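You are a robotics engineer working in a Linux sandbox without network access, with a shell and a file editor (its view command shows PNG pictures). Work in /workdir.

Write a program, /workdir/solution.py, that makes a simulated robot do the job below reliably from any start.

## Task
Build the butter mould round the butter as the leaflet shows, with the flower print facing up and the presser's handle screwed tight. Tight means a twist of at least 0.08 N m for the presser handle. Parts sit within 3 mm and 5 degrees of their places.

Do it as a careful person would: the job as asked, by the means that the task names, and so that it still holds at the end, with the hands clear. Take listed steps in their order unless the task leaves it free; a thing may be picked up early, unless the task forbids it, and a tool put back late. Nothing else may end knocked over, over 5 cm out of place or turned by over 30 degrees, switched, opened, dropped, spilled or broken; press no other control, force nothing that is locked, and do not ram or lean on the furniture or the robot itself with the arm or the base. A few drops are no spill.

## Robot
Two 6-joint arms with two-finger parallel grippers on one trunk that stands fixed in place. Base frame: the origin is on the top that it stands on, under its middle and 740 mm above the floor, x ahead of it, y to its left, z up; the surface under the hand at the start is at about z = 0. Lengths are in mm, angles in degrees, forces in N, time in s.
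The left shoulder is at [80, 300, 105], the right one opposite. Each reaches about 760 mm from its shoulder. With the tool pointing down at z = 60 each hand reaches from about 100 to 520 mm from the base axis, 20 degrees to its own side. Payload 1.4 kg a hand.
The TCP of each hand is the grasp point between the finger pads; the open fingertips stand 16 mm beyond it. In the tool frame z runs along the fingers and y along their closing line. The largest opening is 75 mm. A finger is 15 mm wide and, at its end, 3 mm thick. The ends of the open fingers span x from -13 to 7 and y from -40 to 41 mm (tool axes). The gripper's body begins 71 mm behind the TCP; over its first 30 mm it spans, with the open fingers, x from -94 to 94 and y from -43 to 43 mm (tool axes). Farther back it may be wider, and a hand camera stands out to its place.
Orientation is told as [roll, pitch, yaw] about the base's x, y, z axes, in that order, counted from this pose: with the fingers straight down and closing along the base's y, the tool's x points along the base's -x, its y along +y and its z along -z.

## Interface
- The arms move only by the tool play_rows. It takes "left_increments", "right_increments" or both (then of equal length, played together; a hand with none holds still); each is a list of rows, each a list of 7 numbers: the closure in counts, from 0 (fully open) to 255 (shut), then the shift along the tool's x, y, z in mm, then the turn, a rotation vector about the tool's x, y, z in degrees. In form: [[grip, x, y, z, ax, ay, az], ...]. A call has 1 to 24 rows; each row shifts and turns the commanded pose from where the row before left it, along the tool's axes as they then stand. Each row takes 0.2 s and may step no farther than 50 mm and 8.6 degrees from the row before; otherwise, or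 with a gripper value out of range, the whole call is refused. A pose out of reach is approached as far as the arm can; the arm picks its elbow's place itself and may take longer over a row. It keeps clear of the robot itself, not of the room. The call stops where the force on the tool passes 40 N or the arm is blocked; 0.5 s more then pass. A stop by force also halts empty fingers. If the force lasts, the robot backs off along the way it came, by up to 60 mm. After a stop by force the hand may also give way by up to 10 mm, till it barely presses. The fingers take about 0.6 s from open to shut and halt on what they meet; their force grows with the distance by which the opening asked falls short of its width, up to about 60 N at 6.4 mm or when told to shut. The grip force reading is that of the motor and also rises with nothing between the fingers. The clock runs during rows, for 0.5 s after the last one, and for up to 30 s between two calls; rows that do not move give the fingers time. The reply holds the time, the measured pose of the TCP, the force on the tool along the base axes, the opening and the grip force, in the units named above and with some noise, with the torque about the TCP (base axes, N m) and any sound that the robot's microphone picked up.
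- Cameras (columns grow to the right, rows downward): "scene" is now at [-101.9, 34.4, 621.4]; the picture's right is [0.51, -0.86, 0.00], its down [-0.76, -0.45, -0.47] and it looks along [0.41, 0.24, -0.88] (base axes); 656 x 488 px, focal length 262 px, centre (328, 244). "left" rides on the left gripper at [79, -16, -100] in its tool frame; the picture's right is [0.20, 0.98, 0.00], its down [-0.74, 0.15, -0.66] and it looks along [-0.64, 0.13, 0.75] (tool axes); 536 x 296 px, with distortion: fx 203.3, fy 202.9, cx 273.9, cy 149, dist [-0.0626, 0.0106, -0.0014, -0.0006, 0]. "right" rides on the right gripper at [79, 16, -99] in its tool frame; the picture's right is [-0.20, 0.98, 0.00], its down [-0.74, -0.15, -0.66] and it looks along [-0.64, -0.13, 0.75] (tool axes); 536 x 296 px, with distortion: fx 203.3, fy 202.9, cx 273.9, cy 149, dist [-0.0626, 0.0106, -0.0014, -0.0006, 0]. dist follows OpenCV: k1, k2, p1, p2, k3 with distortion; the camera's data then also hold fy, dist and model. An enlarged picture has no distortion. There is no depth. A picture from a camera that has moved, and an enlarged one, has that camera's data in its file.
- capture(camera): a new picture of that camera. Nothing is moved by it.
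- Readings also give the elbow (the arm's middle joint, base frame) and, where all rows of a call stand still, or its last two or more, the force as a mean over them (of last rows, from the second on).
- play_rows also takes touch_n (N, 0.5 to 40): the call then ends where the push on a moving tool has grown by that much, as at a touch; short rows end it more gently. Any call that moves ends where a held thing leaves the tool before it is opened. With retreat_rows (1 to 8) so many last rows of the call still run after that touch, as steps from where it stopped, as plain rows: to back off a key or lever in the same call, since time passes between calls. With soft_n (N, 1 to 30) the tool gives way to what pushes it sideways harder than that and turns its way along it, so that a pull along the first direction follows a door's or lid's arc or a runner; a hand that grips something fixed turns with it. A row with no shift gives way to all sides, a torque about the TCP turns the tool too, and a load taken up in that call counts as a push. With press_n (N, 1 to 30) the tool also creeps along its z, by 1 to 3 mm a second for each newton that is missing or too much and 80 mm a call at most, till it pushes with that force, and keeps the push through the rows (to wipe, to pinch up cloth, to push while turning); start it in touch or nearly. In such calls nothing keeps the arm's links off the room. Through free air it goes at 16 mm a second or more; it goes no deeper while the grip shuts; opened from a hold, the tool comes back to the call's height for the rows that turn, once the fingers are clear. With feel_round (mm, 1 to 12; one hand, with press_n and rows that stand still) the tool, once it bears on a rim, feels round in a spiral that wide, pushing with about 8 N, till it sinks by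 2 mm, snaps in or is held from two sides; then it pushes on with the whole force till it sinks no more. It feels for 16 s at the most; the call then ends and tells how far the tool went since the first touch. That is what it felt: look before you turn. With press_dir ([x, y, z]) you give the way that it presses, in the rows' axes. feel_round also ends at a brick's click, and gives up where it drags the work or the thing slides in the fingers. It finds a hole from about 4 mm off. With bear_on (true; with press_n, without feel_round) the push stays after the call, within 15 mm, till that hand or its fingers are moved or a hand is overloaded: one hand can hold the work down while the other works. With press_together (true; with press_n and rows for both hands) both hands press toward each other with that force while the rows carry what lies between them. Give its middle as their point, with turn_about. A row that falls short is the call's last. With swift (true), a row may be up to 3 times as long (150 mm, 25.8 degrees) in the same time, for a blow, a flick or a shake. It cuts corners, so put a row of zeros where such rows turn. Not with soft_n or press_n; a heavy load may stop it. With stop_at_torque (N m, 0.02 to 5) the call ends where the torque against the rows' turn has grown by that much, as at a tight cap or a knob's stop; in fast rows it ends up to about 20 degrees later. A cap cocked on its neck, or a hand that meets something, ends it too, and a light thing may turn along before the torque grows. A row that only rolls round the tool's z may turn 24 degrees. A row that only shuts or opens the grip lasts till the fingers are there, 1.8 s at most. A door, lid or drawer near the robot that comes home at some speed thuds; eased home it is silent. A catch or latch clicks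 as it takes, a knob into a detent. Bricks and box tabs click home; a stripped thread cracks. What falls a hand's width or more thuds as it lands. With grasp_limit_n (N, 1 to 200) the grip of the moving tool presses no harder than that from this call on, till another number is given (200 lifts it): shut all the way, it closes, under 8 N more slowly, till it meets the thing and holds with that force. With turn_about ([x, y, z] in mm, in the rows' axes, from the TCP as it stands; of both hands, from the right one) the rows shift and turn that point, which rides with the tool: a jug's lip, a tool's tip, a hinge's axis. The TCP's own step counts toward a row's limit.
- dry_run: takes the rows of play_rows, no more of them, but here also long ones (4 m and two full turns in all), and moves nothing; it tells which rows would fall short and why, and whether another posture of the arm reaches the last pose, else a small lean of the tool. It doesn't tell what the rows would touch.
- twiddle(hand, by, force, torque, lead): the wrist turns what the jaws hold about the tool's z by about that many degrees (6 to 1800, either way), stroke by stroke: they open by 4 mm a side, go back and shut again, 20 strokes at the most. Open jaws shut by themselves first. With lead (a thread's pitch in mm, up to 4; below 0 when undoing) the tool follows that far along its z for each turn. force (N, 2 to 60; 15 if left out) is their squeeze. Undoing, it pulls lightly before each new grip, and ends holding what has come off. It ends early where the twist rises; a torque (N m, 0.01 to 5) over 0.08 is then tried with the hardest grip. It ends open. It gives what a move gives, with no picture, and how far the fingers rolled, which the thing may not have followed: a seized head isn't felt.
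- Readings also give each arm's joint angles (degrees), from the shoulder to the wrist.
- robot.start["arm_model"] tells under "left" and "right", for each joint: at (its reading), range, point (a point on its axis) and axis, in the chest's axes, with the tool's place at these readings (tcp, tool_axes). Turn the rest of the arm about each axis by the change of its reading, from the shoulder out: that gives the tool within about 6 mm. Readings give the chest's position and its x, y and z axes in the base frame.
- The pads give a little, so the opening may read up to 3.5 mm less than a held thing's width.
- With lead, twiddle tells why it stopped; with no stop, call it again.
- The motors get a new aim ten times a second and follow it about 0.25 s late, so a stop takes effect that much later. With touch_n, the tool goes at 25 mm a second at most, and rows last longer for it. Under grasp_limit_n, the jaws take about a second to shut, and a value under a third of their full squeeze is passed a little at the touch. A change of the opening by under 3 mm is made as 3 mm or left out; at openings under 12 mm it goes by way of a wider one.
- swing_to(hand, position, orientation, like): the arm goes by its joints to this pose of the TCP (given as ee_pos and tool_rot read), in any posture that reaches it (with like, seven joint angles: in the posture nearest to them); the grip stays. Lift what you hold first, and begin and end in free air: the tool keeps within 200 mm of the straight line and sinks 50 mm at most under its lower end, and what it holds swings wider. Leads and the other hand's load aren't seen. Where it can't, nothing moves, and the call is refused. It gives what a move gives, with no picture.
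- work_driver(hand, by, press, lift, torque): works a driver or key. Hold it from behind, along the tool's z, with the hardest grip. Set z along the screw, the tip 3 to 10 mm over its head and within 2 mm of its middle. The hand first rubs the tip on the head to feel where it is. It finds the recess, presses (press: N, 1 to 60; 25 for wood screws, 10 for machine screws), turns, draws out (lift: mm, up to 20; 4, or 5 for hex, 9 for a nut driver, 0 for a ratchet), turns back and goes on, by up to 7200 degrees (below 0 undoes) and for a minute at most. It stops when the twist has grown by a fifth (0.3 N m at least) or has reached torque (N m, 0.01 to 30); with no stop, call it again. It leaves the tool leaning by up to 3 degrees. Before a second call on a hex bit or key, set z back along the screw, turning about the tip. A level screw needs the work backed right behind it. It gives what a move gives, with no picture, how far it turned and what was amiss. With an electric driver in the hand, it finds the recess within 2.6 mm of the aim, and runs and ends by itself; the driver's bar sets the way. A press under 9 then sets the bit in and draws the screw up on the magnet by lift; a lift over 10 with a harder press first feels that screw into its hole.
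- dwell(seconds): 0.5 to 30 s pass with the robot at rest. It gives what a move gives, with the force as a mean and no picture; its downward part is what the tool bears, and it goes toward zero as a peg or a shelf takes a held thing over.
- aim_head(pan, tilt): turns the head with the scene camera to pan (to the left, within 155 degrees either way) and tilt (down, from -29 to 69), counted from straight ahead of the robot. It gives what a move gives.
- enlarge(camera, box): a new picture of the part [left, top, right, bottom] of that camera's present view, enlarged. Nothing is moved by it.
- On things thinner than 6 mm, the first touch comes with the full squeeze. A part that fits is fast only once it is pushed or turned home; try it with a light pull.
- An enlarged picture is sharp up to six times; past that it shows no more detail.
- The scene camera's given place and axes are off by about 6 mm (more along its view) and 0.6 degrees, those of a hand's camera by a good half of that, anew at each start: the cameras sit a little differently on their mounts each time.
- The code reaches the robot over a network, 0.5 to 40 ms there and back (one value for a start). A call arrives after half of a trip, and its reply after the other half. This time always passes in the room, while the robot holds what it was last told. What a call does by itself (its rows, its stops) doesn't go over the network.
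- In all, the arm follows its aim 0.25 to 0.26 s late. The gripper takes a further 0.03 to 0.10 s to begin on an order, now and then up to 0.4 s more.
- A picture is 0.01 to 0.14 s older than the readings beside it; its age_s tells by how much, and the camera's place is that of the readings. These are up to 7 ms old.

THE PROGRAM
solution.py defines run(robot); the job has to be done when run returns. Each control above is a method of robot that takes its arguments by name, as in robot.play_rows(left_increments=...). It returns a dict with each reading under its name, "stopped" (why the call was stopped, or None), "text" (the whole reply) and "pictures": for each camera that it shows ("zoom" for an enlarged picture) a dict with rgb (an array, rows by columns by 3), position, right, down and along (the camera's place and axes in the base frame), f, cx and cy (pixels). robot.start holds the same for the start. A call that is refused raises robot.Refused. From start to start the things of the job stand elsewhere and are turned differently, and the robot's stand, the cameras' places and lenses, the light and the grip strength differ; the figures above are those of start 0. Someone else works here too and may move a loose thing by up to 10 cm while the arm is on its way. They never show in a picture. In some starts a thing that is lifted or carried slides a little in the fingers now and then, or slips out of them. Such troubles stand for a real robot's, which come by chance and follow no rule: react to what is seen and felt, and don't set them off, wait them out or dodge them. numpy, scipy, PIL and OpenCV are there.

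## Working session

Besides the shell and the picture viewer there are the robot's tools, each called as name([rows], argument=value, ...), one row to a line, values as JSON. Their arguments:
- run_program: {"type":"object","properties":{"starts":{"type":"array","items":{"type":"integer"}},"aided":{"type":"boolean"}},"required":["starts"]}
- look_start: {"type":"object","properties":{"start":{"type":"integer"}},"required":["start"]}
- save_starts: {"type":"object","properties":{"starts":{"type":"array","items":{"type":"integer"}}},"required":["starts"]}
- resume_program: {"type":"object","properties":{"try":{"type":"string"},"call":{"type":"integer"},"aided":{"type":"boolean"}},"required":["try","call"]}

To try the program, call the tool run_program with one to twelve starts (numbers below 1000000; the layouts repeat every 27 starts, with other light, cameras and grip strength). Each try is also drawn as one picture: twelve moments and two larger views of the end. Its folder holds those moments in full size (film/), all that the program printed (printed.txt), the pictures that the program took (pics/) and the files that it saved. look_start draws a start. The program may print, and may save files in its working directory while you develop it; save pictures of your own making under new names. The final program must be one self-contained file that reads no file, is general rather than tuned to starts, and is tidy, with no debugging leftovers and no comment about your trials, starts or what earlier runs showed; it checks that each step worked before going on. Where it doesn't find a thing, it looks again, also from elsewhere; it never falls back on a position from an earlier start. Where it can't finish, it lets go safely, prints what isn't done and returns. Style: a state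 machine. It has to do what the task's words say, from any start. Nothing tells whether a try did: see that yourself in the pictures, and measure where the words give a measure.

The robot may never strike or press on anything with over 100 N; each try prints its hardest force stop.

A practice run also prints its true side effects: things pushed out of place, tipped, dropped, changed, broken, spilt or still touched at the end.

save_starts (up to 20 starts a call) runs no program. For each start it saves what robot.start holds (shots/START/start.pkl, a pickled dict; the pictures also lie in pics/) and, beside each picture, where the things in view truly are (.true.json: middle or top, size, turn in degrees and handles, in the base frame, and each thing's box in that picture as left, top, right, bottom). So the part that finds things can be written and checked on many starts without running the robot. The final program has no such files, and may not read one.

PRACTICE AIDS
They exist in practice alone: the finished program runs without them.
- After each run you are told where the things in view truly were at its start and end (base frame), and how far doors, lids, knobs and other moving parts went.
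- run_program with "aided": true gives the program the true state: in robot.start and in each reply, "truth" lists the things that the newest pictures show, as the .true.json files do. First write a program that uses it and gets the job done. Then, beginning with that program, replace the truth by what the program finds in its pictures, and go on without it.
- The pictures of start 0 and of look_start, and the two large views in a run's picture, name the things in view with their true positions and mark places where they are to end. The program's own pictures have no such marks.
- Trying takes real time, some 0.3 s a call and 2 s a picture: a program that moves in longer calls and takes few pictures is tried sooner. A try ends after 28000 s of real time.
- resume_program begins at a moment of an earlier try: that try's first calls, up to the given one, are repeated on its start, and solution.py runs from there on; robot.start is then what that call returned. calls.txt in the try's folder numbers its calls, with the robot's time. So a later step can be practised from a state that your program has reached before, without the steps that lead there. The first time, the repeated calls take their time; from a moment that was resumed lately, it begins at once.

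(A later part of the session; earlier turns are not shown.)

```bash
cd /workdir; wc -l src/*.py; grep -n "further" src/*.py
```

```text
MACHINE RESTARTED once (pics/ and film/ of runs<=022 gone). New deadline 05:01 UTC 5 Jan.
022 findings: butter crushed by grasp_limit closing (use position control instead); note_slid accepted wild fits at low support; check too strict; side boards knocked out (27, 32).
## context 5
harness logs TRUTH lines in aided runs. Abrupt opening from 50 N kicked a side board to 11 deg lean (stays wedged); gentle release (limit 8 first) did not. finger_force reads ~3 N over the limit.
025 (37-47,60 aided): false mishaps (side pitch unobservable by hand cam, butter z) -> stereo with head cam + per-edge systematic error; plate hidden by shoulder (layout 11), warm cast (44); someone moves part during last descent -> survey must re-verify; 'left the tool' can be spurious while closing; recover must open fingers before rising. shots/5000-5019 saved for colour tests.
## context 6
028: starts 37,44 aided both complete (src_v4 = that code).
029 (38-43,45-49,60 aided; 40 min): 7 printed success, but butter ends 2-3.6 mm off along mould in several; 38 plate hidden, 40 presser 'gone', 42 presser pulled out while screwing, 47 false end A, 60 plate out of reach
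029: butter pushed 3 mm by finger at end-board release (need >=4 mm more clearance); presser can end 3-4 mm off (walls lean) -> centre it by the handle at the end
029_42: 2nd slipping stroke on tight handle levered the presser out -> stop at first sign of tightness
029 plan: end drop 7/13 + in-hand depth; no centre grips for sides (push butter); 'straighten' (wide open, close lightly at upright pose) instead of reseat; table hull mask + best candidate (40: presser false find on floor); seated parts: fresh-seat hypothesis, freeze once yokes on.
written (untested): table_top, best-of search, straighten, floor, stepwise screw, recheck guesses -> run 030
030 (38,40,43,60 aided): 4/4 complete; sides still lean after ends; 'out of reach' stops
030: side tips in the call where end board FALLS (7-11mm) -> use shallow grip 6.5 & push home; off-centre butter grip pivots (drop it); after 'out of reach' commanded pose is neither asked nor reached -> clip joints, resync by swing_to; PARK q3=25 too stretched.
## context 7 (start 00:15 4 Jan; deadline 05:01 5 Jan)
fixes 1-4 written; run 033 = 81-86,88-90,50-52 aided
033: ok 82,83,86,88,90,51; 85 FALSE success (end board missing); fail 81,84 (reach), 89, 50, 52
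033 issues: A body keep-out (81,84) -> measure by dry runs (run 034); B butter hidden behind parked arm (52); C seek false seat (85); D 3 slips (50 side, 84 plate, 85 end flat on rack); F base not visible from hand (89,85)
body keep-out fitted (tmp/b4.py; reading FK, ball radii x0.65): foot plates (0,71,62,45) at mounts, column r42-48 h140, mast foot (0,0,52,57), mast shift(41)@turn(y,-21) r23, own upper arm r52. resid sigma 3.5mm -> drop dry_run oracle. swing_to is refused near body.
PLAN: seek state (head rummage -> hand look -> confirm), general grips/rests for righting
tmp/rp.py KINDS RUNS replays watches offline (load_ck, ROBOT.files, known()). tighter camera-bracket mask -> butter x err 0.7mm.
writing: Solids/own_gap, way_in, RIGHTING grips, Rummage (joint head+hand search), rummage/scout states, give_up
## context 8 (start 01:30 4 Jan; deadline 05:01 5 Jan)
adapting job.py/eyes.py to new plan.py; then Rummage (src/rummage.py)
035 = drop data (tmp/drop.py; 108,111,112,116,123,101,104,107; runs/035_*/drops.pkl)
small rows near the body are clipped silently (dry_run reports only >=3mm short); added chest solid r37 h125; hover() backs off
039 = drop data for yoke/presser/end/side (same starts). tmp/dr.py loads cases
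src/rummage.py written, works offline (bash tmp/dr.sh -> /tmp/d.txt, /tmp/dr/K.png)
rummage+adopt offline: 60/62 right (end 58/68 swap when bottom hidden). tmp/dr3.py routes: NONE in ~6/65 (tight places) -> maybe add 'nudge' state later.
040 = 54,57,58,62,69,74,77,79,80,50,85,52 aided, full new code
   139 src/arm.py
    49 src/explore_lib.py
   411 src/eyes.py
   124 src/find.py
    86 src/harness.py
     6 src/head.py
   584 src/job.py
   110 src/kin.py
   106 src/parts.py
   384 src/plan.py
   138 src/rummage.py
   181 src/shape.py
   194 src/vision.py
   160 src/world.py
    40 src/x1.py
    40 src/x2.py
    22 src/x3.py
  2774 total
src/job.py:382:            trace("further", excess, self.floor(), self.misplacement())
```

```bash
cd /workdir; cat src/job.py
```

```text
# ---------------------------------------------------------------- the job

PARK = {"left": np.array([135.0, 55, 35, 28, 0, 0]), "right": np.array([-135.0, 55, 35, 28, 0, 0])}
OVERLOOK = [-15, 105, 78, 0]
OTHER = {"left": "right", "right": "left"}
HANDLE_SQUEEZE = 18.0
TIGHT = 0.11
PATIENCE = 12


class Job:
    """The state machine: each state is a method that returns the next state, or raises a Setback."""

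    def __init__(self, robot):
        self.robot = robot
        self.arms = {side: Arm(robot, side) for side in MOUNT}
        self.world = World(self.arms, robot.start)
        self.eyes = Eyes(robot, self.world)
        self.filled, self.trued, self.failed, self.twists = {}, set(), [], []
        self.leg = self.source = self.intent = self.trouble = self.gates = None
        self.setbacks = self.moves = self.progress = self.nudges = 0

    def run(self, state):
        while state:
            mark(self, state)
            try:
                state = state()
            except (Setback, self.robot.Refused) as trouble:
                trace("SETBACK", trouble)
                self.setbacks, self.trouble = self.setbacks + 1, trouble
                state = self.recover if self.setbacks < PATIENCE else self.give_up

    # ---- helpers

    @property
    def arm(self):
        return self.arms[self.leg.side]

    @property
    def kind(self):
        return kind_of(self.leg.name)

    def carrying(self):
        return self.leg is not None and self.leg.name in self.world.children(self.leg.side)

    def gripping(self):
        narrowest, width = 0.7 * self.leg.grip.width, self.leg.grip.width
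        return narrowest < self.arm.reading("opening") < width + 2.5 and self.arm.reading("finger_force") > 1

    def balls(self, side):
        held = [np.c_[apply(self.world.value[n], skin(kind_of(n))[:, :3]), skin(kind_of(n))[:, 3]]
                for n in self.world.children(side) if kind_of(n) in BULK]
        return np.concatenate([hand_balls(side, self.arms[side].reading("opening")), *held])

    def travel(self, side, q, speed=1.0):
        arm = self.arms[side]
        path = find_path(self.world, side, arm.q, q, self.balls(side))
        trace("travel", side, q, "none" if path is None else len(path))
        if path is None:
            raise Setback(f"the {side} arm has no clear way")
        arm.swing(path, speed)

    def rise(self, height):
        """Lift the hand, a little aside where the robot's body is in the way."""
        world, side = self.world, self.leg.side
        paths = [np.array([above(world, side, shift(*h * aside) @ world.pose(side), h) for h in np.linspace(3, height, 5)])
                 for aside in np.r_[[[0, 0]], circle(0, 0, 0.25, 8), circle(0, 0, 0.5, 8)]]
        self.arm.follow(max(paths, key=lambda qs: min(own_gap(side, qs[1:], self.balls(side)).min(), 8)), 0.3)

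    def hover(self, tool, height, speed):
        """Go over a pose of the tool; a hand whose camera leans under it is drawn back, as far as there is room, to see below."""
        world, side = self.world, self.leg.side
        back = -tool[:2, 2] * (tool[2, 0] < -0.45)
        qs = np.array([above(world, side, shift(*distance * back) @ tool, height) for distance in (80, 55, 30, 0)])
        room = np.minimum(Room(world).clearance(side, qs, self.balls(side)).min(1), 15)
        self.travel(side, qs[np.argmax(room + 10 * np.minimum(np.r_[world.leeway(side, qs[:-1]), 2], 2))], speed)

    def parked(self, side):
        return np.abs(self.arms[side].q - PARK[side]).max() < 5

    def park(self, side):
        if not self.parked(side):
            self.travel(side, PARK[side])

    def gauge(self, side):
        """Before an arm's first work, learn how far its readings are off from a look over the table, or else at the largest thing."""
        eyes = self.eyes
        places = [eyes.middle(name) for name in eyes.landmarks() if side not in self.trued]
        offsets = sorted((place - MOUNT[side] for place in places), key=lambda offset: not 240 < np.linalg.norm(offset) < 555)
        postures = [np.r_[np.clip(np.degrees(np.arctan2(y, x)), -60, 60), OVERLOOK, 0] for x, y, _ in offsets[:4]]
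        for q in postures + [lookout(self.world, [side], place, 0)[1] for place in places[:1]]:
            self.travel(side, q)
            if eyes.true_up(eyes.snap(side)):
                break
        self.trued.add(side)

    def seat(self, goal):
        """A part's place, going by how the mould really stands."""
        world, T = self.world, PLACES[goal]
        if kind_of(goal) in ("end", "yoke", "presser"):
            a, b = (apply(world.value[self.filled[side]] @ inv(PLACES[side]), [T[0, 3], PLACES[side][1, 3], 93])
                    for side in ("side A", "side B"))
            skew = np.degrees((b[0] - a[0]) / 64) if goal != "presser" else 0
            T = flat(*((a + b) / 2)[:2], skew) @ shift(-T[0, 3]) @ T
        if goal == "handle":
            return world.pose("presser") @ shift(z=BULK["presser"][2])
        return world.pose("base") @ T

    def target(self):
        return self.seat(self.leg.goal) @ self.leg.place if self.leg.goal else self.leg.place

    def misplacement(self):
        """Shift and turn of the part from its target, in the target's axes."""
        return untwist(inv(self.target()) @ self.world.pose(self.leg.name))

    def pick_posture(self, height):
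        """The posture that is this far back from the grip, along the fingers' way in."""
        leg, part = self.leg, self.source @ self.leg.spin
        way, skew = way_in(self.kind, part, leg.grip.T)[0], SKEW_OUT.get(self.kind) if np.isfinite(leg.grip.drop) else None
        return entering(self.world, leg.side, skew, shift(*height * (way - UP)) @ part, leg.grip.T, height)[0]

    def place_posture(self, height, offset=np.eye(4)):
        leg, skew = self.leg, SKEW_IN.get(self.kind) if self.leg.goal else None
        return entering(self.world, leg.side, skew, self.target() @ offset, inv(self.world.value[leg.name]), height)[0]

    def descend(self, height, speed):
        """Go to this height over the next gate, a side board at a slant that keeps it off the butter; tells how far off it ends."""
        gate, aside = self.gates[0], (height - 3) * (self.kind == "side")
        self.arm.follow([self.place_posture(gate + height, shift(y=aside))], speed, free=gate == GATES[self.kind][0])
        trace("  fk ", self.misplacement(), self.arm.aim - self.arm.q)
        return np.linalg.norm((self.misplacement()[:3] - [0, aside, gate + height]) * [1, 1, 0.3])

    def floor(self):
        """The height over its place at which a part is let go, so that the fingers touch nothing below."""
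        leg = self.leg
        tips = apply(inv(self.world.value[leg.name]), hand_balls(leg.side, leg.grip.width)[:TIPS, :3])
        deeper = BULK[self.kind][2] - leg.grip.depth - tips[:, 2].min()
        return np.clip(leg.grip.drop + deeper * (leg.grip.drop > 1), 0, max(GATES[self.kind][-1] - 3, 0))

    def watch(self):
        """Look at the carried part and the mould together, as a whole and close up."""
        leg, eyes = self.leg, self.eyes
        if not self.gripping():
            raise Setback(f"the {leg.name} has left the fingers")
        views = eyes.views(leg.side, leg.name)
        if leg.goal:
            eyes.note_mould(views)
        eyes.note_held(views, leg.name)
        show(self, views, "watch")
        trace("watch", self.misplacement(), "in hand", untwist(self.world.value[leg.name] @ leg.spin @ leg.grip.T))

    def see_flower(self, views):
        """A print plate that is taken to lie the right way up has to show its flower."""
        T = self.world.pose(self.leg.name)
        if self.kind == "plate" and T[2, 2] > 0.9 and not any(flowered(view, T) for view in views):
            self.eyes.lose(self.leg.name)
            raise Setback("the plate lies flower down")

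    def close(self):
        """Grip firmly; the butter is held by an opening just under its width, which squeezes it with a few newtons."""
        arm, width = self.arm, self.leg.grip.width
        if self.kind != "butter":
            return arm.shut(HANDLE_SQUEEZE if self.kind == "handle" else 200)
        for opening in width - np.array([1.9, 2.5, 3.1]):
            arm.open(width + 3)
            arm.open(opening, 4)
            trace("butter", opening, arm.reading("opening"), arm.reading("finger_force"))
            if arm.reading("finger_force") > 2:
                break

    def astray(self, goal, name):
        """How far a part is from a place, as a share of what the job allows; a side board has to be upright for the yokes."""
        kind, middle = kind_of(name), shift(z=BULK[kind_of(name)][2] / 2)
        T = inv(PLACES[goal] @ middle) @ self.world.value[name] @ middle
        off = min((untwist(T @ turn("z", spin)) for spin in SPINS.get(kind, [0, 180])), key=np.linalg.norm)
        trace("  off", name, off) if np.linalg.norm(off) < 20 else 0
        return max(np.linalg.norm(off[:3]) / 3, np.linalg.norm(off[3:]) / (3 if kind == "side" else 5))

    def take_stock(self):
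        """Which places are filled, going by where the parts were last seen; what is shut in by later parts has to stay."""
        world = self.world
        filled = {goal: name for goal, name in self.filled.items() if name in world.value and shut_in(world, name)}
        for goal in PLACES:
            allowed = (0.5 if goal == "butter" and "side" not in map(kind_of, world.children("base")) else 1) * (1 + self.setbacks / 10)
            for name in world.children("base"):
                if kind_of(name) == kind_of(goal) and self.astray(goal, name) < allowed:
                    filled[goal] = name
        self.filled = filled

    # ---- states: getting ready

    def wake(self):
        """Raise each hand, find its camera's true place by its fingers, and swing the arm out of the head's view."""
        for side, arm in self.arms.items():
            raised = np.array([-np.sign(MOUNT[side][1]) * 10, -5, 85, 20, 0, 0])
            arm.swing([arm.q - [0, 35, 0, 0, 0, 0], raised])
            for opening in (75, 25):
                arm.open(opening)
                self.eyes.note(self.eyes.snap(side), side, tries=4, least=(0.3, 0))
            trace("lens", side, untwist(inv(self.eyes.mount[side]) @ self.world.value[side + " camera"]))
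            arm.swing([np.r_[PARK[side][0], raised[1:]], PARK[side]])
        return self.survey

    def survey(self):
        for side in MOUNT:
            self.park(side)
        self.eyes.survey()
        self.take_stock()
        return self.choose

    def choose(self):
        """Plan the next move for the first step of the leaflet that is not done."""
        world = self.world
        wanting = [goal for goal in PLACES if goal not in self.filled]
        if not wanting:
            return self.finish
        kind = kind_of(wanting[0])
        names = [n for n in world.things() if kind_of(n) == kind and n not in self.filled.values()]
        names, held = [n for n in names if world.parent[n] == "base"] or names, None
        if self.carrying():
            names, held = [self.leg.name], self.leg.grip._replace(T=inv(world.value[self.leg.name]))
        elif self.eyes.missing():
            return self.rummage
        if not names or "base" not in world.value:
            return self.scout
        goals = {goal: self.seat(goal) for goal in wanting if kind_of(goal) == kind}
        leg = choose_leg(world, names, goals, self.leg and self.leg.side, self.eyes.bare, self.failed, held)
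        self.moves += 1
        if leg is None or self.moves > 3 * PATIENCE:
            raise Setback(f"the hands cannot bring the {kind} to its place")
        self.leg = leg._replace(place=inv(goals[leg.goal]) @ leg.place) if leg.goal else leg
        trace("LEG", leg.name, leg.side, leg.goal, "lean", np.degrees(np.arctan2(-leg.grip.T[2, 0], -leg.grip.T[2, 2])), leg.grip.T[:3, 3], leg.cost, leg.place[:3, 3], leg.grip.width)
        if held:
            return self.carry
        if not self.parked(OTHER[leg.side]):
            self.park(OTHER[leg.side])
        return self.approach if leg.side in self.trued else self.true_up

    def true_up(self):
        self.gauge(self.leg.side)
        return self.choose

    # ---- states: moving a part

    def approach(self):
        """Bring the hand over the part and find it with the hand's camera."""
        leg, world = self.leg, self.world
        self.source = world.pose(leg.name)
        self.intent = self.pick_posture(0)
        way, sunk = way_in(self.kind, self.source @ leg.spin, leg.grip.T)
        self.arm.open(leg.grip.width + leg.grip.slack)
        self.hover(shift(*sunk * way) @ self.source @ leg.spin @ leg.grip.T, 70, 1.0)
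        view = self.eyes.snap(leg.side)
        found = self.eyes.take_in(view, leg.name) or self.eyes.take_in(self.eyes.close_up(leg.name), leg.name)
        show(self, view, "approach")
        if not found:
            self.eyes.lose(leg.name, self.setbacks > 0)
            raise Setback(f"the {leg.name} is gone")
        moved = untwist(inv(self.source) @ world.pose(leg.name))
        if np.abs(moved).max() > 15:
            raise Setback(f"the {leg.name} has been moved")
        return self.grasp

    def grasp(self):
        """Look again from close by, come down round the part, grip it and lift it clear."""
        leg, world, arm, kind = self.leg, self.world, self.arm, self.kind
        self.source = world.pose(leg.name)
        sunk = way_in(kind, self.source @ leg.spin, leg.grip.T)[1]
        self.travel(leg.side, self.pick_posture(sunk + 12), 0.7)
        views = [self.eyes.snap(leg.side), self.eyes.snap(leg.side, apply(self.source @ leg.spin, leg.grip.T[:3, 3]), 80)]
        seen = self.eyes.recheck(views, leg.name, [(world.value[leg.name], spread([4, 3, 2.5, 1, 1, 2]), 0.1)], 1)
        show(self, views, "grasp")
        if not seen:
            raise Setback(f"the {leg.name} is not under the hand")
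        hemmed_in = "end" in map(kind_of, world.children("base")) and self.setbacks < 3
        if leg.goal and kind == "side" and np.abs(self.misplacement()[:3]).max() < (12 if hemmed_in else 3):
            return self.straighten
        self.source = world.pose(leg.name)
        self.see_flower(views)
        arm.settle(self.pick_posture(sunk + 8), 3)
        arm.follow([self.pick_posture(h) for h in np.linspace(sunk + 3, 3, 4)], 0.3)
        arm.settle(self.pick_posture(0.7), 2)
        off = untwist(inv(world.pose(leg.side)) @ self.source @ leg.spin @ leg.grip.T)
        self.close()
        trace("grasp", off, arm.reading("opening"), arm.reading("finger_force"))
        if not self.gripping():
            arm.open(leg.grip.width + leg.grip.slack)
            raise Setback(f"the fingers missed the {leg.name}")
        lift, on_stud = max(entry_of(world, leg.name) + CLEAR, 20), world.parent[leg.name] == "presser"
        nominal = inv(leg.spin @ leg.grip.T)
        doubt = [1.5, 0.5, 1.5, 4, 4, 4] if kind == "handle" else [1.2, 0.3, 1.2, 0.6, 1.5, 0.6]
< truncated 13 characters >.put(leg.name, twist(off * [1, 0, 1, 0, 1, 0]) @ nominal, spread(doubt, inv(nominal)), leg.side)
        if on_stud:
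            return self.screw
        arm.follow([self.pick_posture(h) for h in np.linspace(2, lift, 4)], 0.25)
        return self.carry

    def straighten(self):
        """A side board that leans in its slot is drawn upright by closing the fingers lightly round where it belongs."""
        leg, world, arm = self.leg, self.world, self.arm
        self.source = self.target()
        arm.open(50)
        arm.follow([self.pick_posture(h) for h in np.linspace(leg.grip.depth + 10, 4, 5)], 0.2)
        arm.open(0, 12, 4)
        world.put(leg.name, inv(world.pose(leg.side)) @ self.source, seated("side"), leg.side)
        return self.release

    def carry(self):
        leg, world, kind = self.leg, self.world, self.kind
        self.gates = list(GATES[kind]) if leg.goal else [0]
        self.intent = self.place_posture(leg.grip.drop if leg.goal else 0)
        aside = shift(y=20) if leg.goal and kind == "side" else np.eye(4)
        self.hover(self.target() @ aside @ inv(world.value[leg.name]), self.gates[0] + 35, 0.7)
        if not self.gripping():
            raise Setback(f"the {leg.name} has left the fingers")
        view, expected = self.eyes.snap(leg.side), self.target()
        if leg.goal and not (self.eyes.take_in(view, "base") or self.eyes.take_in(self.eyes.close_up("base"), "base")):
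            raise Setback("the base is not under the hand")
        show(self, view, "carry")
        if np.abs(untwist(inv(expected) @ self.target())).max() > 15:
            raise Setback("the base has been moved")
        if not leg.goal:
            return self.set_down
        self.descend(14, 0.4)
        return self.line_up

    def set_down(self):
        arm = self.arm
        arm.follow([self.place_posture(12)], 0.4)
        self.watch()
        arm.follow([self.place_posture(h) for h in (6, 2)], 0.15)
        arm.follow([self.place_posture(-2)], 0.08, free=False)
        trace("down", self.misplacement())
        return self.release

    def line_up(self):
        """Come down to just over the next gate, by sight."""
        self.watch()
        for height in (7, 3, 3, 3, 3):
            for _ in range(3):
                if self.descend(height, 0.1) < 0.2 * height:
                    break
            self.watch()
            if height == 3 and np.hypot(*self.misplacement()[:2]) < 0.9:
                break
        return self.release if self.kind == "butter" else self.push

    def push(self):
        """Press the part lightly through the gate, feeling round if it bears on the rim."""
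        leg, arm, gate = self.leg, self.arm, self.gates[0]
        depth, through = max(gate - 7, self.floor() - 2), max(gate - 2.5, self.floor() + 1.5)
        bias = np.zeros(2)
        for size in (0, 1.0, 2.0, 3.0):
            if size:
                phases = np.arange(21) * np.pi / 3
                heights = gate + np.interp(phases, [2, 10], [2.5, -3.5])
                arm.play(arm.leading([self.place_posture(h, shift(*bias + size * np.sin([a / 3, a]))) for h, a in zip(heights, phases)]))
            arm.follow([self.place_posture(h, shift(*bias)) for h in np.linspace(gate + (-3.5 if size else 1), depth, 3)], 0.06, free=False)
            trace("pushed", size, self.misplacement(), arm.reading("force"))
            if self.misplacement()[2] > through:
                bias = np.clip(bias - 0.7 * self.misplacement()[:2], -2, 2)
                self.watch()
            if self.misplacement()[2] <= through:
                break
        else:
            raise Setback(f"the {leg.name} does not go in")
        self.gates.pop(0)
        if self.kind == "handle":
            self.twists = []
            return self.screw
        floor = self.gates[0] + 10 if self.gates else self.floor()
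        if depth > floor:
            arm.follow([self.place_posture(h) for h in np.linspace(depth, floor, 6)], 0.2, free=False)
        if self.gates:
            return self.line_up
        self.watch()
        excess = min(self.misplacement()[2] - self.floor(), 3)
        if excess > 1 and self.kind == "end":
            arm.follow([self.place_posture(self.floor() - excess / 2)], 0.06, free=False)
            trace("further", excess, self.floor(), self.misplacement())
        return self.release

    def release(self):
        leg, world, arm, kind = self.leg, self.world, self.arm, self.kind
        hold, T = inv(world.value[leg.name]), world.pose(leg.name)
        x, y, _, _, _, yaw = self.misplacement() * (kind == "butter")
        if kind != "butter":
            arm.relax()
            trace("  relaxed", untwist(inv(T) @ world.pose(leg.name))[:3])
            arm.shut(8)
        arm.open(leg.grip.width + 3.5, force=8)
        trace("  opened", untwist(inv(T) @ world.pose(leg.name))[:3], arm.reading("opening"))
        arm.open(leg.grip.width + (7 if leg.grip.width < 20 and leg.goal else min(leg.grip.slack, 14)))
        if leg.goal:
            world.put(leg.name, inv(world.pose("base")) @ self.target() @ flat(x, y, yaw), seated(kind), "base")
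        else:
            self.eyes.stand(leg.name, shift(*(T - leg.place)[:2, 3]) @ leg.place, (3, 3, 3))
        skew, (way, sunk) = SKEW_IN.get(kind) if leg.goal else None, way_in(kind, T, hold)
        arm.follow([entering(world, leg.side, skew, shift(*h * (way - UP) * (not leg.goal)) @ T, hold, h)[0]
                    for h in np.linspace(2, sunk + 10, 4)], 0.25)
        return self.check

    def check(self):
        """See from two heights that the part sits where it belongs, and that those before it still do."""
        leg, world, eyes, seen = self.leg, self.world, self.eyes, set()
        for height in (0, 55):
            if height:
                self.rise(height)
            views = eyes.views(leg.side, leg.name, 90 + height)
            if leg.goal:
                seen |= eyes.note_mould(views, leg.name)
            elif eyes.weigh(views, leg.name, 1) > 0.4:
                seen.add(leg.name)
            show(self, views, "check")
        if leg.goal == "butter":
            self.park(leg.side)
            eyes.refit(eyes.close_up("butter"), "butter")
        trace("CHECK", leg.name, leg.name in seen, self.misplacement())
        gone = [name for name in (world.children("base") if leg.goal else [leg.name]) if name not in seen]
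        for name in gone:
            eyes.lose(name)
        if gone:
            raise Setback(f"the {gone[0]} is not where it was put")
        self.see_flower(views[:2])
        self.take_stock()
        if leg.goal and leg.goal not in self.filled:
            raise Setback(f"the {leg.name} does not sit right")
        if len(self.filled) > self.progress:
            self.progress, self.setbacks, self.moves, self.failed = len(self.filled), 0, 0, []
        return self.choose

    # ---- states: the handle

    def tight(self):
        """Whether the last two steps of turning met clearly more twist than those before."""
        return len(self.twists) > 1 and min(self.twists[-2:]) > min(np.median(self.twists), 0.09) + TIGHT

    def screw(self):
        """Turn the handle clockwise round the mould's middle, step by step, as far as the wrist goes or till it is tight."""
        world, arm, side = self.world, self.arm, self.leg.side
        height, axis = self.misplacement()[2], apply(world.pose("base"), PLACES["handle"][:3, 3])
        tool = pose(self.target()[:3, :3], axis + (height + (-2.5 if height > 8 else 0.5)) * UP) @ inv(world.value["handle"])
        for _ in range(2):
            arm.follow([world.joints_for(side, tool)], 0.1, free=False)
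        for angle in range(10, screw_sweep(world, side, about(axis, -10) @ tool, axis, 1.5) + 11, 10):
            arm.play(arm.leading(world.joints_for(side, about(axis, [5 - angle, -angle]) @ tool)), slipping=True)
            self.twists.append(arm.reading("torque")[2])
            if self.tight():
                break
        trace("stroke", height, len(self.twists), np.int_(100 * np.array(self.twists[-8:])), arm.reading("force"), arm.reading("finger_force"), (world.pose("handle")[:3, 3] - axis))
        arm.relax()
        arm.open(72)
        world.put("handle", shift(z=BULK["presser"][2] + height), spread([0.3, 0.3, 1.5, 1, 1, 0]), "presser")
        world.put("presser", PLACES["presser"], spread([1.5, 1.2, 0.2, 0.3, 0.3, 1.5]), "base")
        return self.regrip

    def regrip(self):
        """Swing the open fingers back round the handle, see how it sits, and grip it anew unless it is tight and central."""
        world, eyes, arm, side = self.world, self.eyes, self.arm, self.leg.side
        spins, grips = turn("z", np.arange(0, 360, 10.0)), [grip for grip in GRIPS["handle"] if grip.T[2, 2] < -0.7]
        stud, axis = self.seat("handle"), self.seat("handle")[:3, 3]
        tools = stud @ shift(z=self.misplacement()[2]) @ spins[:, None] @ np.array([grip.T for grip in grips])
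        k, g = np.unravel_index((screw_sweep(world, side, tools, axis) - 250 * tools[..., 2, 2]).argmax(), tools.shape[:2])
        now = world.pose(side)
        back = wrap(yaw_of(tools[k, g]) - yaw_of(now) - 90) + 90
        path = [about(axis, back * t) @ blend(now, about(axis, -back) @ tools[k, g], t) for t in np.linspace(0.1, 1, 10)]
        arm.follow(world.joints_for(side, np.array(path)), 0.8)
        views = eyes.views(side, "handle", 90)
        eyes.note_mould(views, "presser")
        seen = eyes.weigh(views, "handle", 1) > 0.35
        show(self, views, "regrip")
        if not seen:
            eyes.lose("handle")
            raise Setback("the handle has come off the stud")
        self.leg = self.leg._replace(grip=grips[g], spin=np.eye(4), place=spins[k])
        height, aside = self.misplacement()[2], np.hypot(*world.value["presser"][:2, 3])
        trace("regrip", height, "lean", np.degrees(np.arccos(-grips[g].T[2, 2])), back, self.tight(), untwist(world.value["presser"]))
        if self.tight() and height < 2.5:
            self.nudges += 1
            if aside < 1.6 + 0.3 * self.nudges:
                self.filled["handle"] = "handle"
                self.rise(45)
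                return self.choose
        elif self.tight() or len(self.twists) > 250:
            self.twists = []
            raise Setback("the handle does not screw down")
        arm.settle(world.joints_for(side, self.target() @ shift(z=height) @ grips[g].T), 1.5)
        off = untwist(inv(world.pose(side)) @ self.target() @ shift(z=height) @ grips[g].T)
        self.close()
        world.put("handle", twist(off * [1, 0, 1, 0, 1, 0]) @ inv(grips[g].T), spread([0.5] * 6), side)
        return self.screw

    # ---- states: after a setback, and the end

    def recover(self):
        """Get the hand clear, take stock of what it holds, and doubt what has been seen."""
        leg, world = self.leg, self.world
        if leg is None:
            return self.survey
        if self.intent is not None:
            self.failed.append((leg.side, self.intent))
            self.intent = None
        if self.carrying() and not self.gripping():
            self.eyes.lose(leg.name)
        if not self.carrying() and self.arm.reading("opening") > 4 and self.arm.reading("finger_force") > 1:
            self.arm.open(self.arm.reading("opening") + 8, 3, 8)
        world.loosen(leg.side, spread(2 * SLACK))
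        self.arm.unlearn()
        if self.setbacks % 4 == 3 and not self.carrying():
            world.unsettle(leg.side)
            self.trued.discard(leg.side)
        if world.pose(leg.side)[2, 3] < 230 and not self.parked(leg.side):
            self.rise(50)
        return self.choose if self.carrying() else self.survey

    def rummage(self):
        """Find a part that has fallen, however it lies: with the head and, from two sides, with a hand."""
        world, eyes, name = self.world, self.eyes, self.eyes.missing()[0]
        (place, reach), span = eyes.lost[name], 2 * BULK[kind_of(name)][0]
        eyes.widen(name)
        for side in MOUNT:
            self.park(side)
        clues, hunch = [eyes.clues(eyes.snap("scene", place, 2 * reach + span), name)], place
        seats = [world.pose("base") @ T for goal, T in PLACES.items() if kind_of(goal) == kind_of(name) and "base" in world.value]
        for look in range(3):
            poses = Rummage(world, kind_of(name), clues, hunch, 90 if look else reach).poses(seats)
            hunch, before = (poses[0] @ centre(kind_of(name)))[:3, 3], hunch
            trace("RUMMAGE", name, look, hunch)
            if look and np.linalg.norm(hunch - before) < 60 * look:
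                break
            side, clues = lookout(world, MOUNT, hunch, 0)[0], clues[:1]
            self.park(OTHER[side])
            self.gauge(side)
            self.arms[side].open(75)
            for aside in (-70, 70):
                self.travel(*lookout(world, [side], hunch, aside))
                clues.append(eyes.clues(eyes.snap(side), name))
        views = [eyes.snap(side), eyes.snap(side, hunch, span + 70)]
        found = eyes.adopt(views, name, poses)
        show(self, views[1], "rummage")
        if not found:
            raise Setback(f"the {name} is not to be found")
        self.take_stock()
        return self.choose

    def scout(self):
        """Look for what is missing from elsewhere: with each hand, and with the head as the arms move out of its way."""
        world, eyes = self.world, self.eyes
        known = len(world.value)
        for side in MOUNT:
            self.park(OTHER[side])
            self.gauge(side)
            for heading in np.sign(MOUNT[side][1]) * np.array([110, 60, 10, -40]):
                self.travel(side, np.r_[heading, OVERLOOK, (75, 0, -75)[self.setbacks % 3]])
                for view in (eyes.snap("scene"), eyes.anchor(eyes.snap(side))):
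                    eyes.discover(view, self.setbacks > 0)
                if len(world.value) > known:
                    return self.survey
        raise Setback("a part is nowhere in sight")

    def finish(self):
        for side in MOUNT:
            self.park(side)
        print("The mould is built and its handle is tight.")

    def give_up(self):
        """Put back what is held, take the hands away and tell what is not done."""
        print(f"Not done: {', '.join(goal for goal in PLACES if goal not in self.filled) or 'parking'} ({self.trouble}).")
        steps = []
        if self.carrying() and self.gripping():
            if np.abs(self.misplacement()[:3]).max() > 15:
                self.leg = self.leg._replace(goal=None, place=self.source)
                steps += [self.carry, self.set_down]
            steps += [self.arm.touch_down, self.release]
        for step in steps + [partial(self.park, side) for side in MOUNT]:
            with suppress(Setback, self.robot.Refused):
                step()


def run(robot):
    job = Job(robot)
    job.run(job.wake)
```

```bash
cd /workdir; cat src/arm.py
```

```text
# ---------------------------------------------------------------- driving an arm

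DRAG = np.array([0.3, 0.7, 0.7, 0.5, 0.5, 0.5])
LAG_DOUBT = np.array([np.diag([d, 0.4 * d]) ** 2 for d in DRAG])


class Setback(Exception):
    """A step has not worked."""


class Arm:
    """One arm: what it is told, where it reads, and how far its soft joints trail their aim."""

    def __init__(self, robot, side):
        self.robot, self.side, self.reply = robot, side, robot.start
        self.q = inverse(side, tool_pose(robot.start, side))
        self.aim, self.way, self.grip, self.adrift = self.q.copy(), np.zeros(6), 0, False
        self.lag, self.lag_cov = np.c_[np.zeros(6), DRAG], LAG_DOUBT.copy()

    def reading(self, name):
        return self.reply[f"{self.side}_{name}"]

    def rows(self, aims, longest=np.inf, widest=np.inf):
        poses, rows = forward(self.side, np.r_[[self.aim], aims]), []
        for A, B in zip(poses, poses[1:]):
            step = untwist(inv(A) @ B)
            parts = int(max(np.linalg.norm(step[:3]) / longest, np.linalg.norm(step[3:]) / widest)) + 1
            stops = [blend(A, B, k / parts) for k in range(parts + 1)]
            rows += [[self.grip, *untwist(inv(a) @ b).tolist()] for a, b in zip(stops, stops[1:])]
        return rows

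    def play(self, aims, slipping=False, **options):
        """A row to each set of joint angles; where the fingers are expected to slip, that is no setback."""
        aims = np.clip(aims, 0.1 - HIGH, HIGH - 0.1)
        rows = self.rows(aims, 49, 8.5)
        for first in range(0, len(rows), 24):
            self.reply = self.robot.play_rows(**{self.side + "_increments": rows[first:first + 24]}, **options)
            self.q = inverse(self.side, tool_pose(self.reply, self.side))
            if self.reply["stopped"]:
                self.aim, self.way = self.q, np.zeros(6)
                if slipping and "left the tool" in self.reply["stopped"]:
                    return
                raise Setback(f"the {self.side} arm stopped: {self.reply['stopped']}")
            if "out of reach" in self.reply["text"]:
                self.aim, self.way, self.adrift = self.q + self.lag[:, 0], np.zeros(6), True
                if np.linalg.norm((forward(self.side, self.aim) - forward(self.side, aims[-1]))[:3, 3]) < 5:
                    return
                raise Setback(f"the {self.side} arm fell short")
        self.aim = aims[-1]

    def take_aim(self):
        """After a row has fallen short, tell the arm anew where to be, so that the next rows start from a known pose."""
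        T = forward(self.side, self.aim) @ inv(DOWN)
        with suppress(self.robot.Refused):
            self.reply = self.robot.swing_to(hand=self.side, position=T[:3, 3].tolist(), like=list(self.reading("joint angles")),
                                             orientation=Rotation.from_matrix(T[:3, :3]).as_euler("xyz", degrees=True).tolist())
            self.q, self.adrift = inverse(self.side, tool_pose(self.reply, self.side)), False

    def leading(self, path):
        """Aims that lie ahead of the path by each joint's sag and friction."""
        aims, anchor = [], self.q.copy()
        for q in path:
            moves = np.abs(q - anchor) > 0.15 * DRAG
            self.way = np.where(moves, np.sign(q - anchor), self.way)
            anchor = np.where(moves, q, anchor)
            aims.append(q + self.lag[:, 0] + self.way * self.lag[:, 1])
        return aims

    def follow(self, path, speed=1.0, free=True):
        """Ease along joint angles; a move through free air also teaches the joints' lag."""
        path = np.r_[[self.q], path]
        poses = forward(self.side, path)
        steps = np.array([untwist(inv(A) @ B) for A, B in zip(poses, poses[1:])])
        cost = np.maximum(np.linalg.norm(steps[:, :3], axis=1) / 40, np.linalg.norm(steps[:, 3:], axis=1) / 7) / speed
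        along = np.r_[0, np.cumsum(cost + 1e-9)]
        count = np.arange(int(along[-1] + 2.2))
        pace = np.cumsum(np.minimum(np.minimum(count + 1, count[::-1] + 0.6) / 2.5, 1.0))
        rows = np.stack([np.interp(pace / pace[-1] * along[-1], along, joint) for joint in path.T], 1)
        before = self.q
        self.play(self.leading(rows))
        if free:
            self.learn(before)

    def settle(self, q, within):
        """Creep to these joint angles, and again if the soft joints leave the tool farther off than so many mm."""
        for _ in range(3):
            self.follow([q], 0.1)
            if np.linalg.norm((forward(self.side, q) - forward(self.side, self.q))[:3, 3]) < within:
                break

    def learn(self, before):
        travel = min(np.linalg.norm(self.q - before) / 40, 1.5)
        for j in range(6):
            self.lag_cov[j] += np.diag([0.6, 0.2]) ** 2 * DRAG[j] ** 2 * (travel ** 2 + 0.02)
            h = np.array([1.0, self.way[j]])
            short = self.aim[j] - self.q[j] - h @ self.lag[j]
            if abs(self.q[j] - before[j]) > 0.15 * DRAG[j] or short * self.way[j] > 0:
                gain = self.lag_cov[j] @ h / (h @ self.lag_cov[j] @ h + (0.15 * DRAG[j]) ** 2)
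                self.lag[j] += gain * short
                self.lag_cov[j] -= np.outer(gain, h @ self.lag_cov[j])
        self.lag = np.clip(self.lag, np.outer(DRAG, [-4, 0.2]), np.outer(DRAG, [4, 2.5]))

    def unlearn(self):
        """Doubt the lag again, as a move that met something has taught it wrongly."""
        self.lag[:, 1], self.lag_cov = np.minimum(self.lag[:, 1], DRAG), LAG_DOUBT.copy()

    def swing(self, stops, speed=1.0):
        """Through sets of joint angles, straight in the joints."""
        stops = [self.q, *stops]
        self.follow(np.concatenate([between(a, b, 3.0)[1:] for a, b in zip(stops, stops[1:])]), speed)
        if self.adrift:
            self.take_aim()

    def touch_down(self):
        """Go straight down till what is held meets something."""
        T = forward(self.side, self.aim)
        self.play([inverse(self.side, shift(z=-drop) @ T) for drop in np.arange(2, max(T[2, 3], 3), 10)], touch_n=6)

    def relax(self):
        """Stop pressing: aim at where the arm is."""
        self.way = np.zeros(6)
        self.play([self.q + self.lag[:, 0]])

    def open(self, opening, rows=1, force=200):
        self.grip = int(np.clip(round(255 * (1 - opening / 75)), 0, 255))
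        self.play([self.aim] * rows, True, grasp_limit_n=force)

    def shut(self, force):
        self.open(0, 3, force)


def folded(q):
    return np.r_[q[0], -10, 90, 35, 0, q[5]]


def between(a, b, step):
    return np.linspace(a, b, int(np.abs(np.subtract(b, a)).max() / step) + 2)
```

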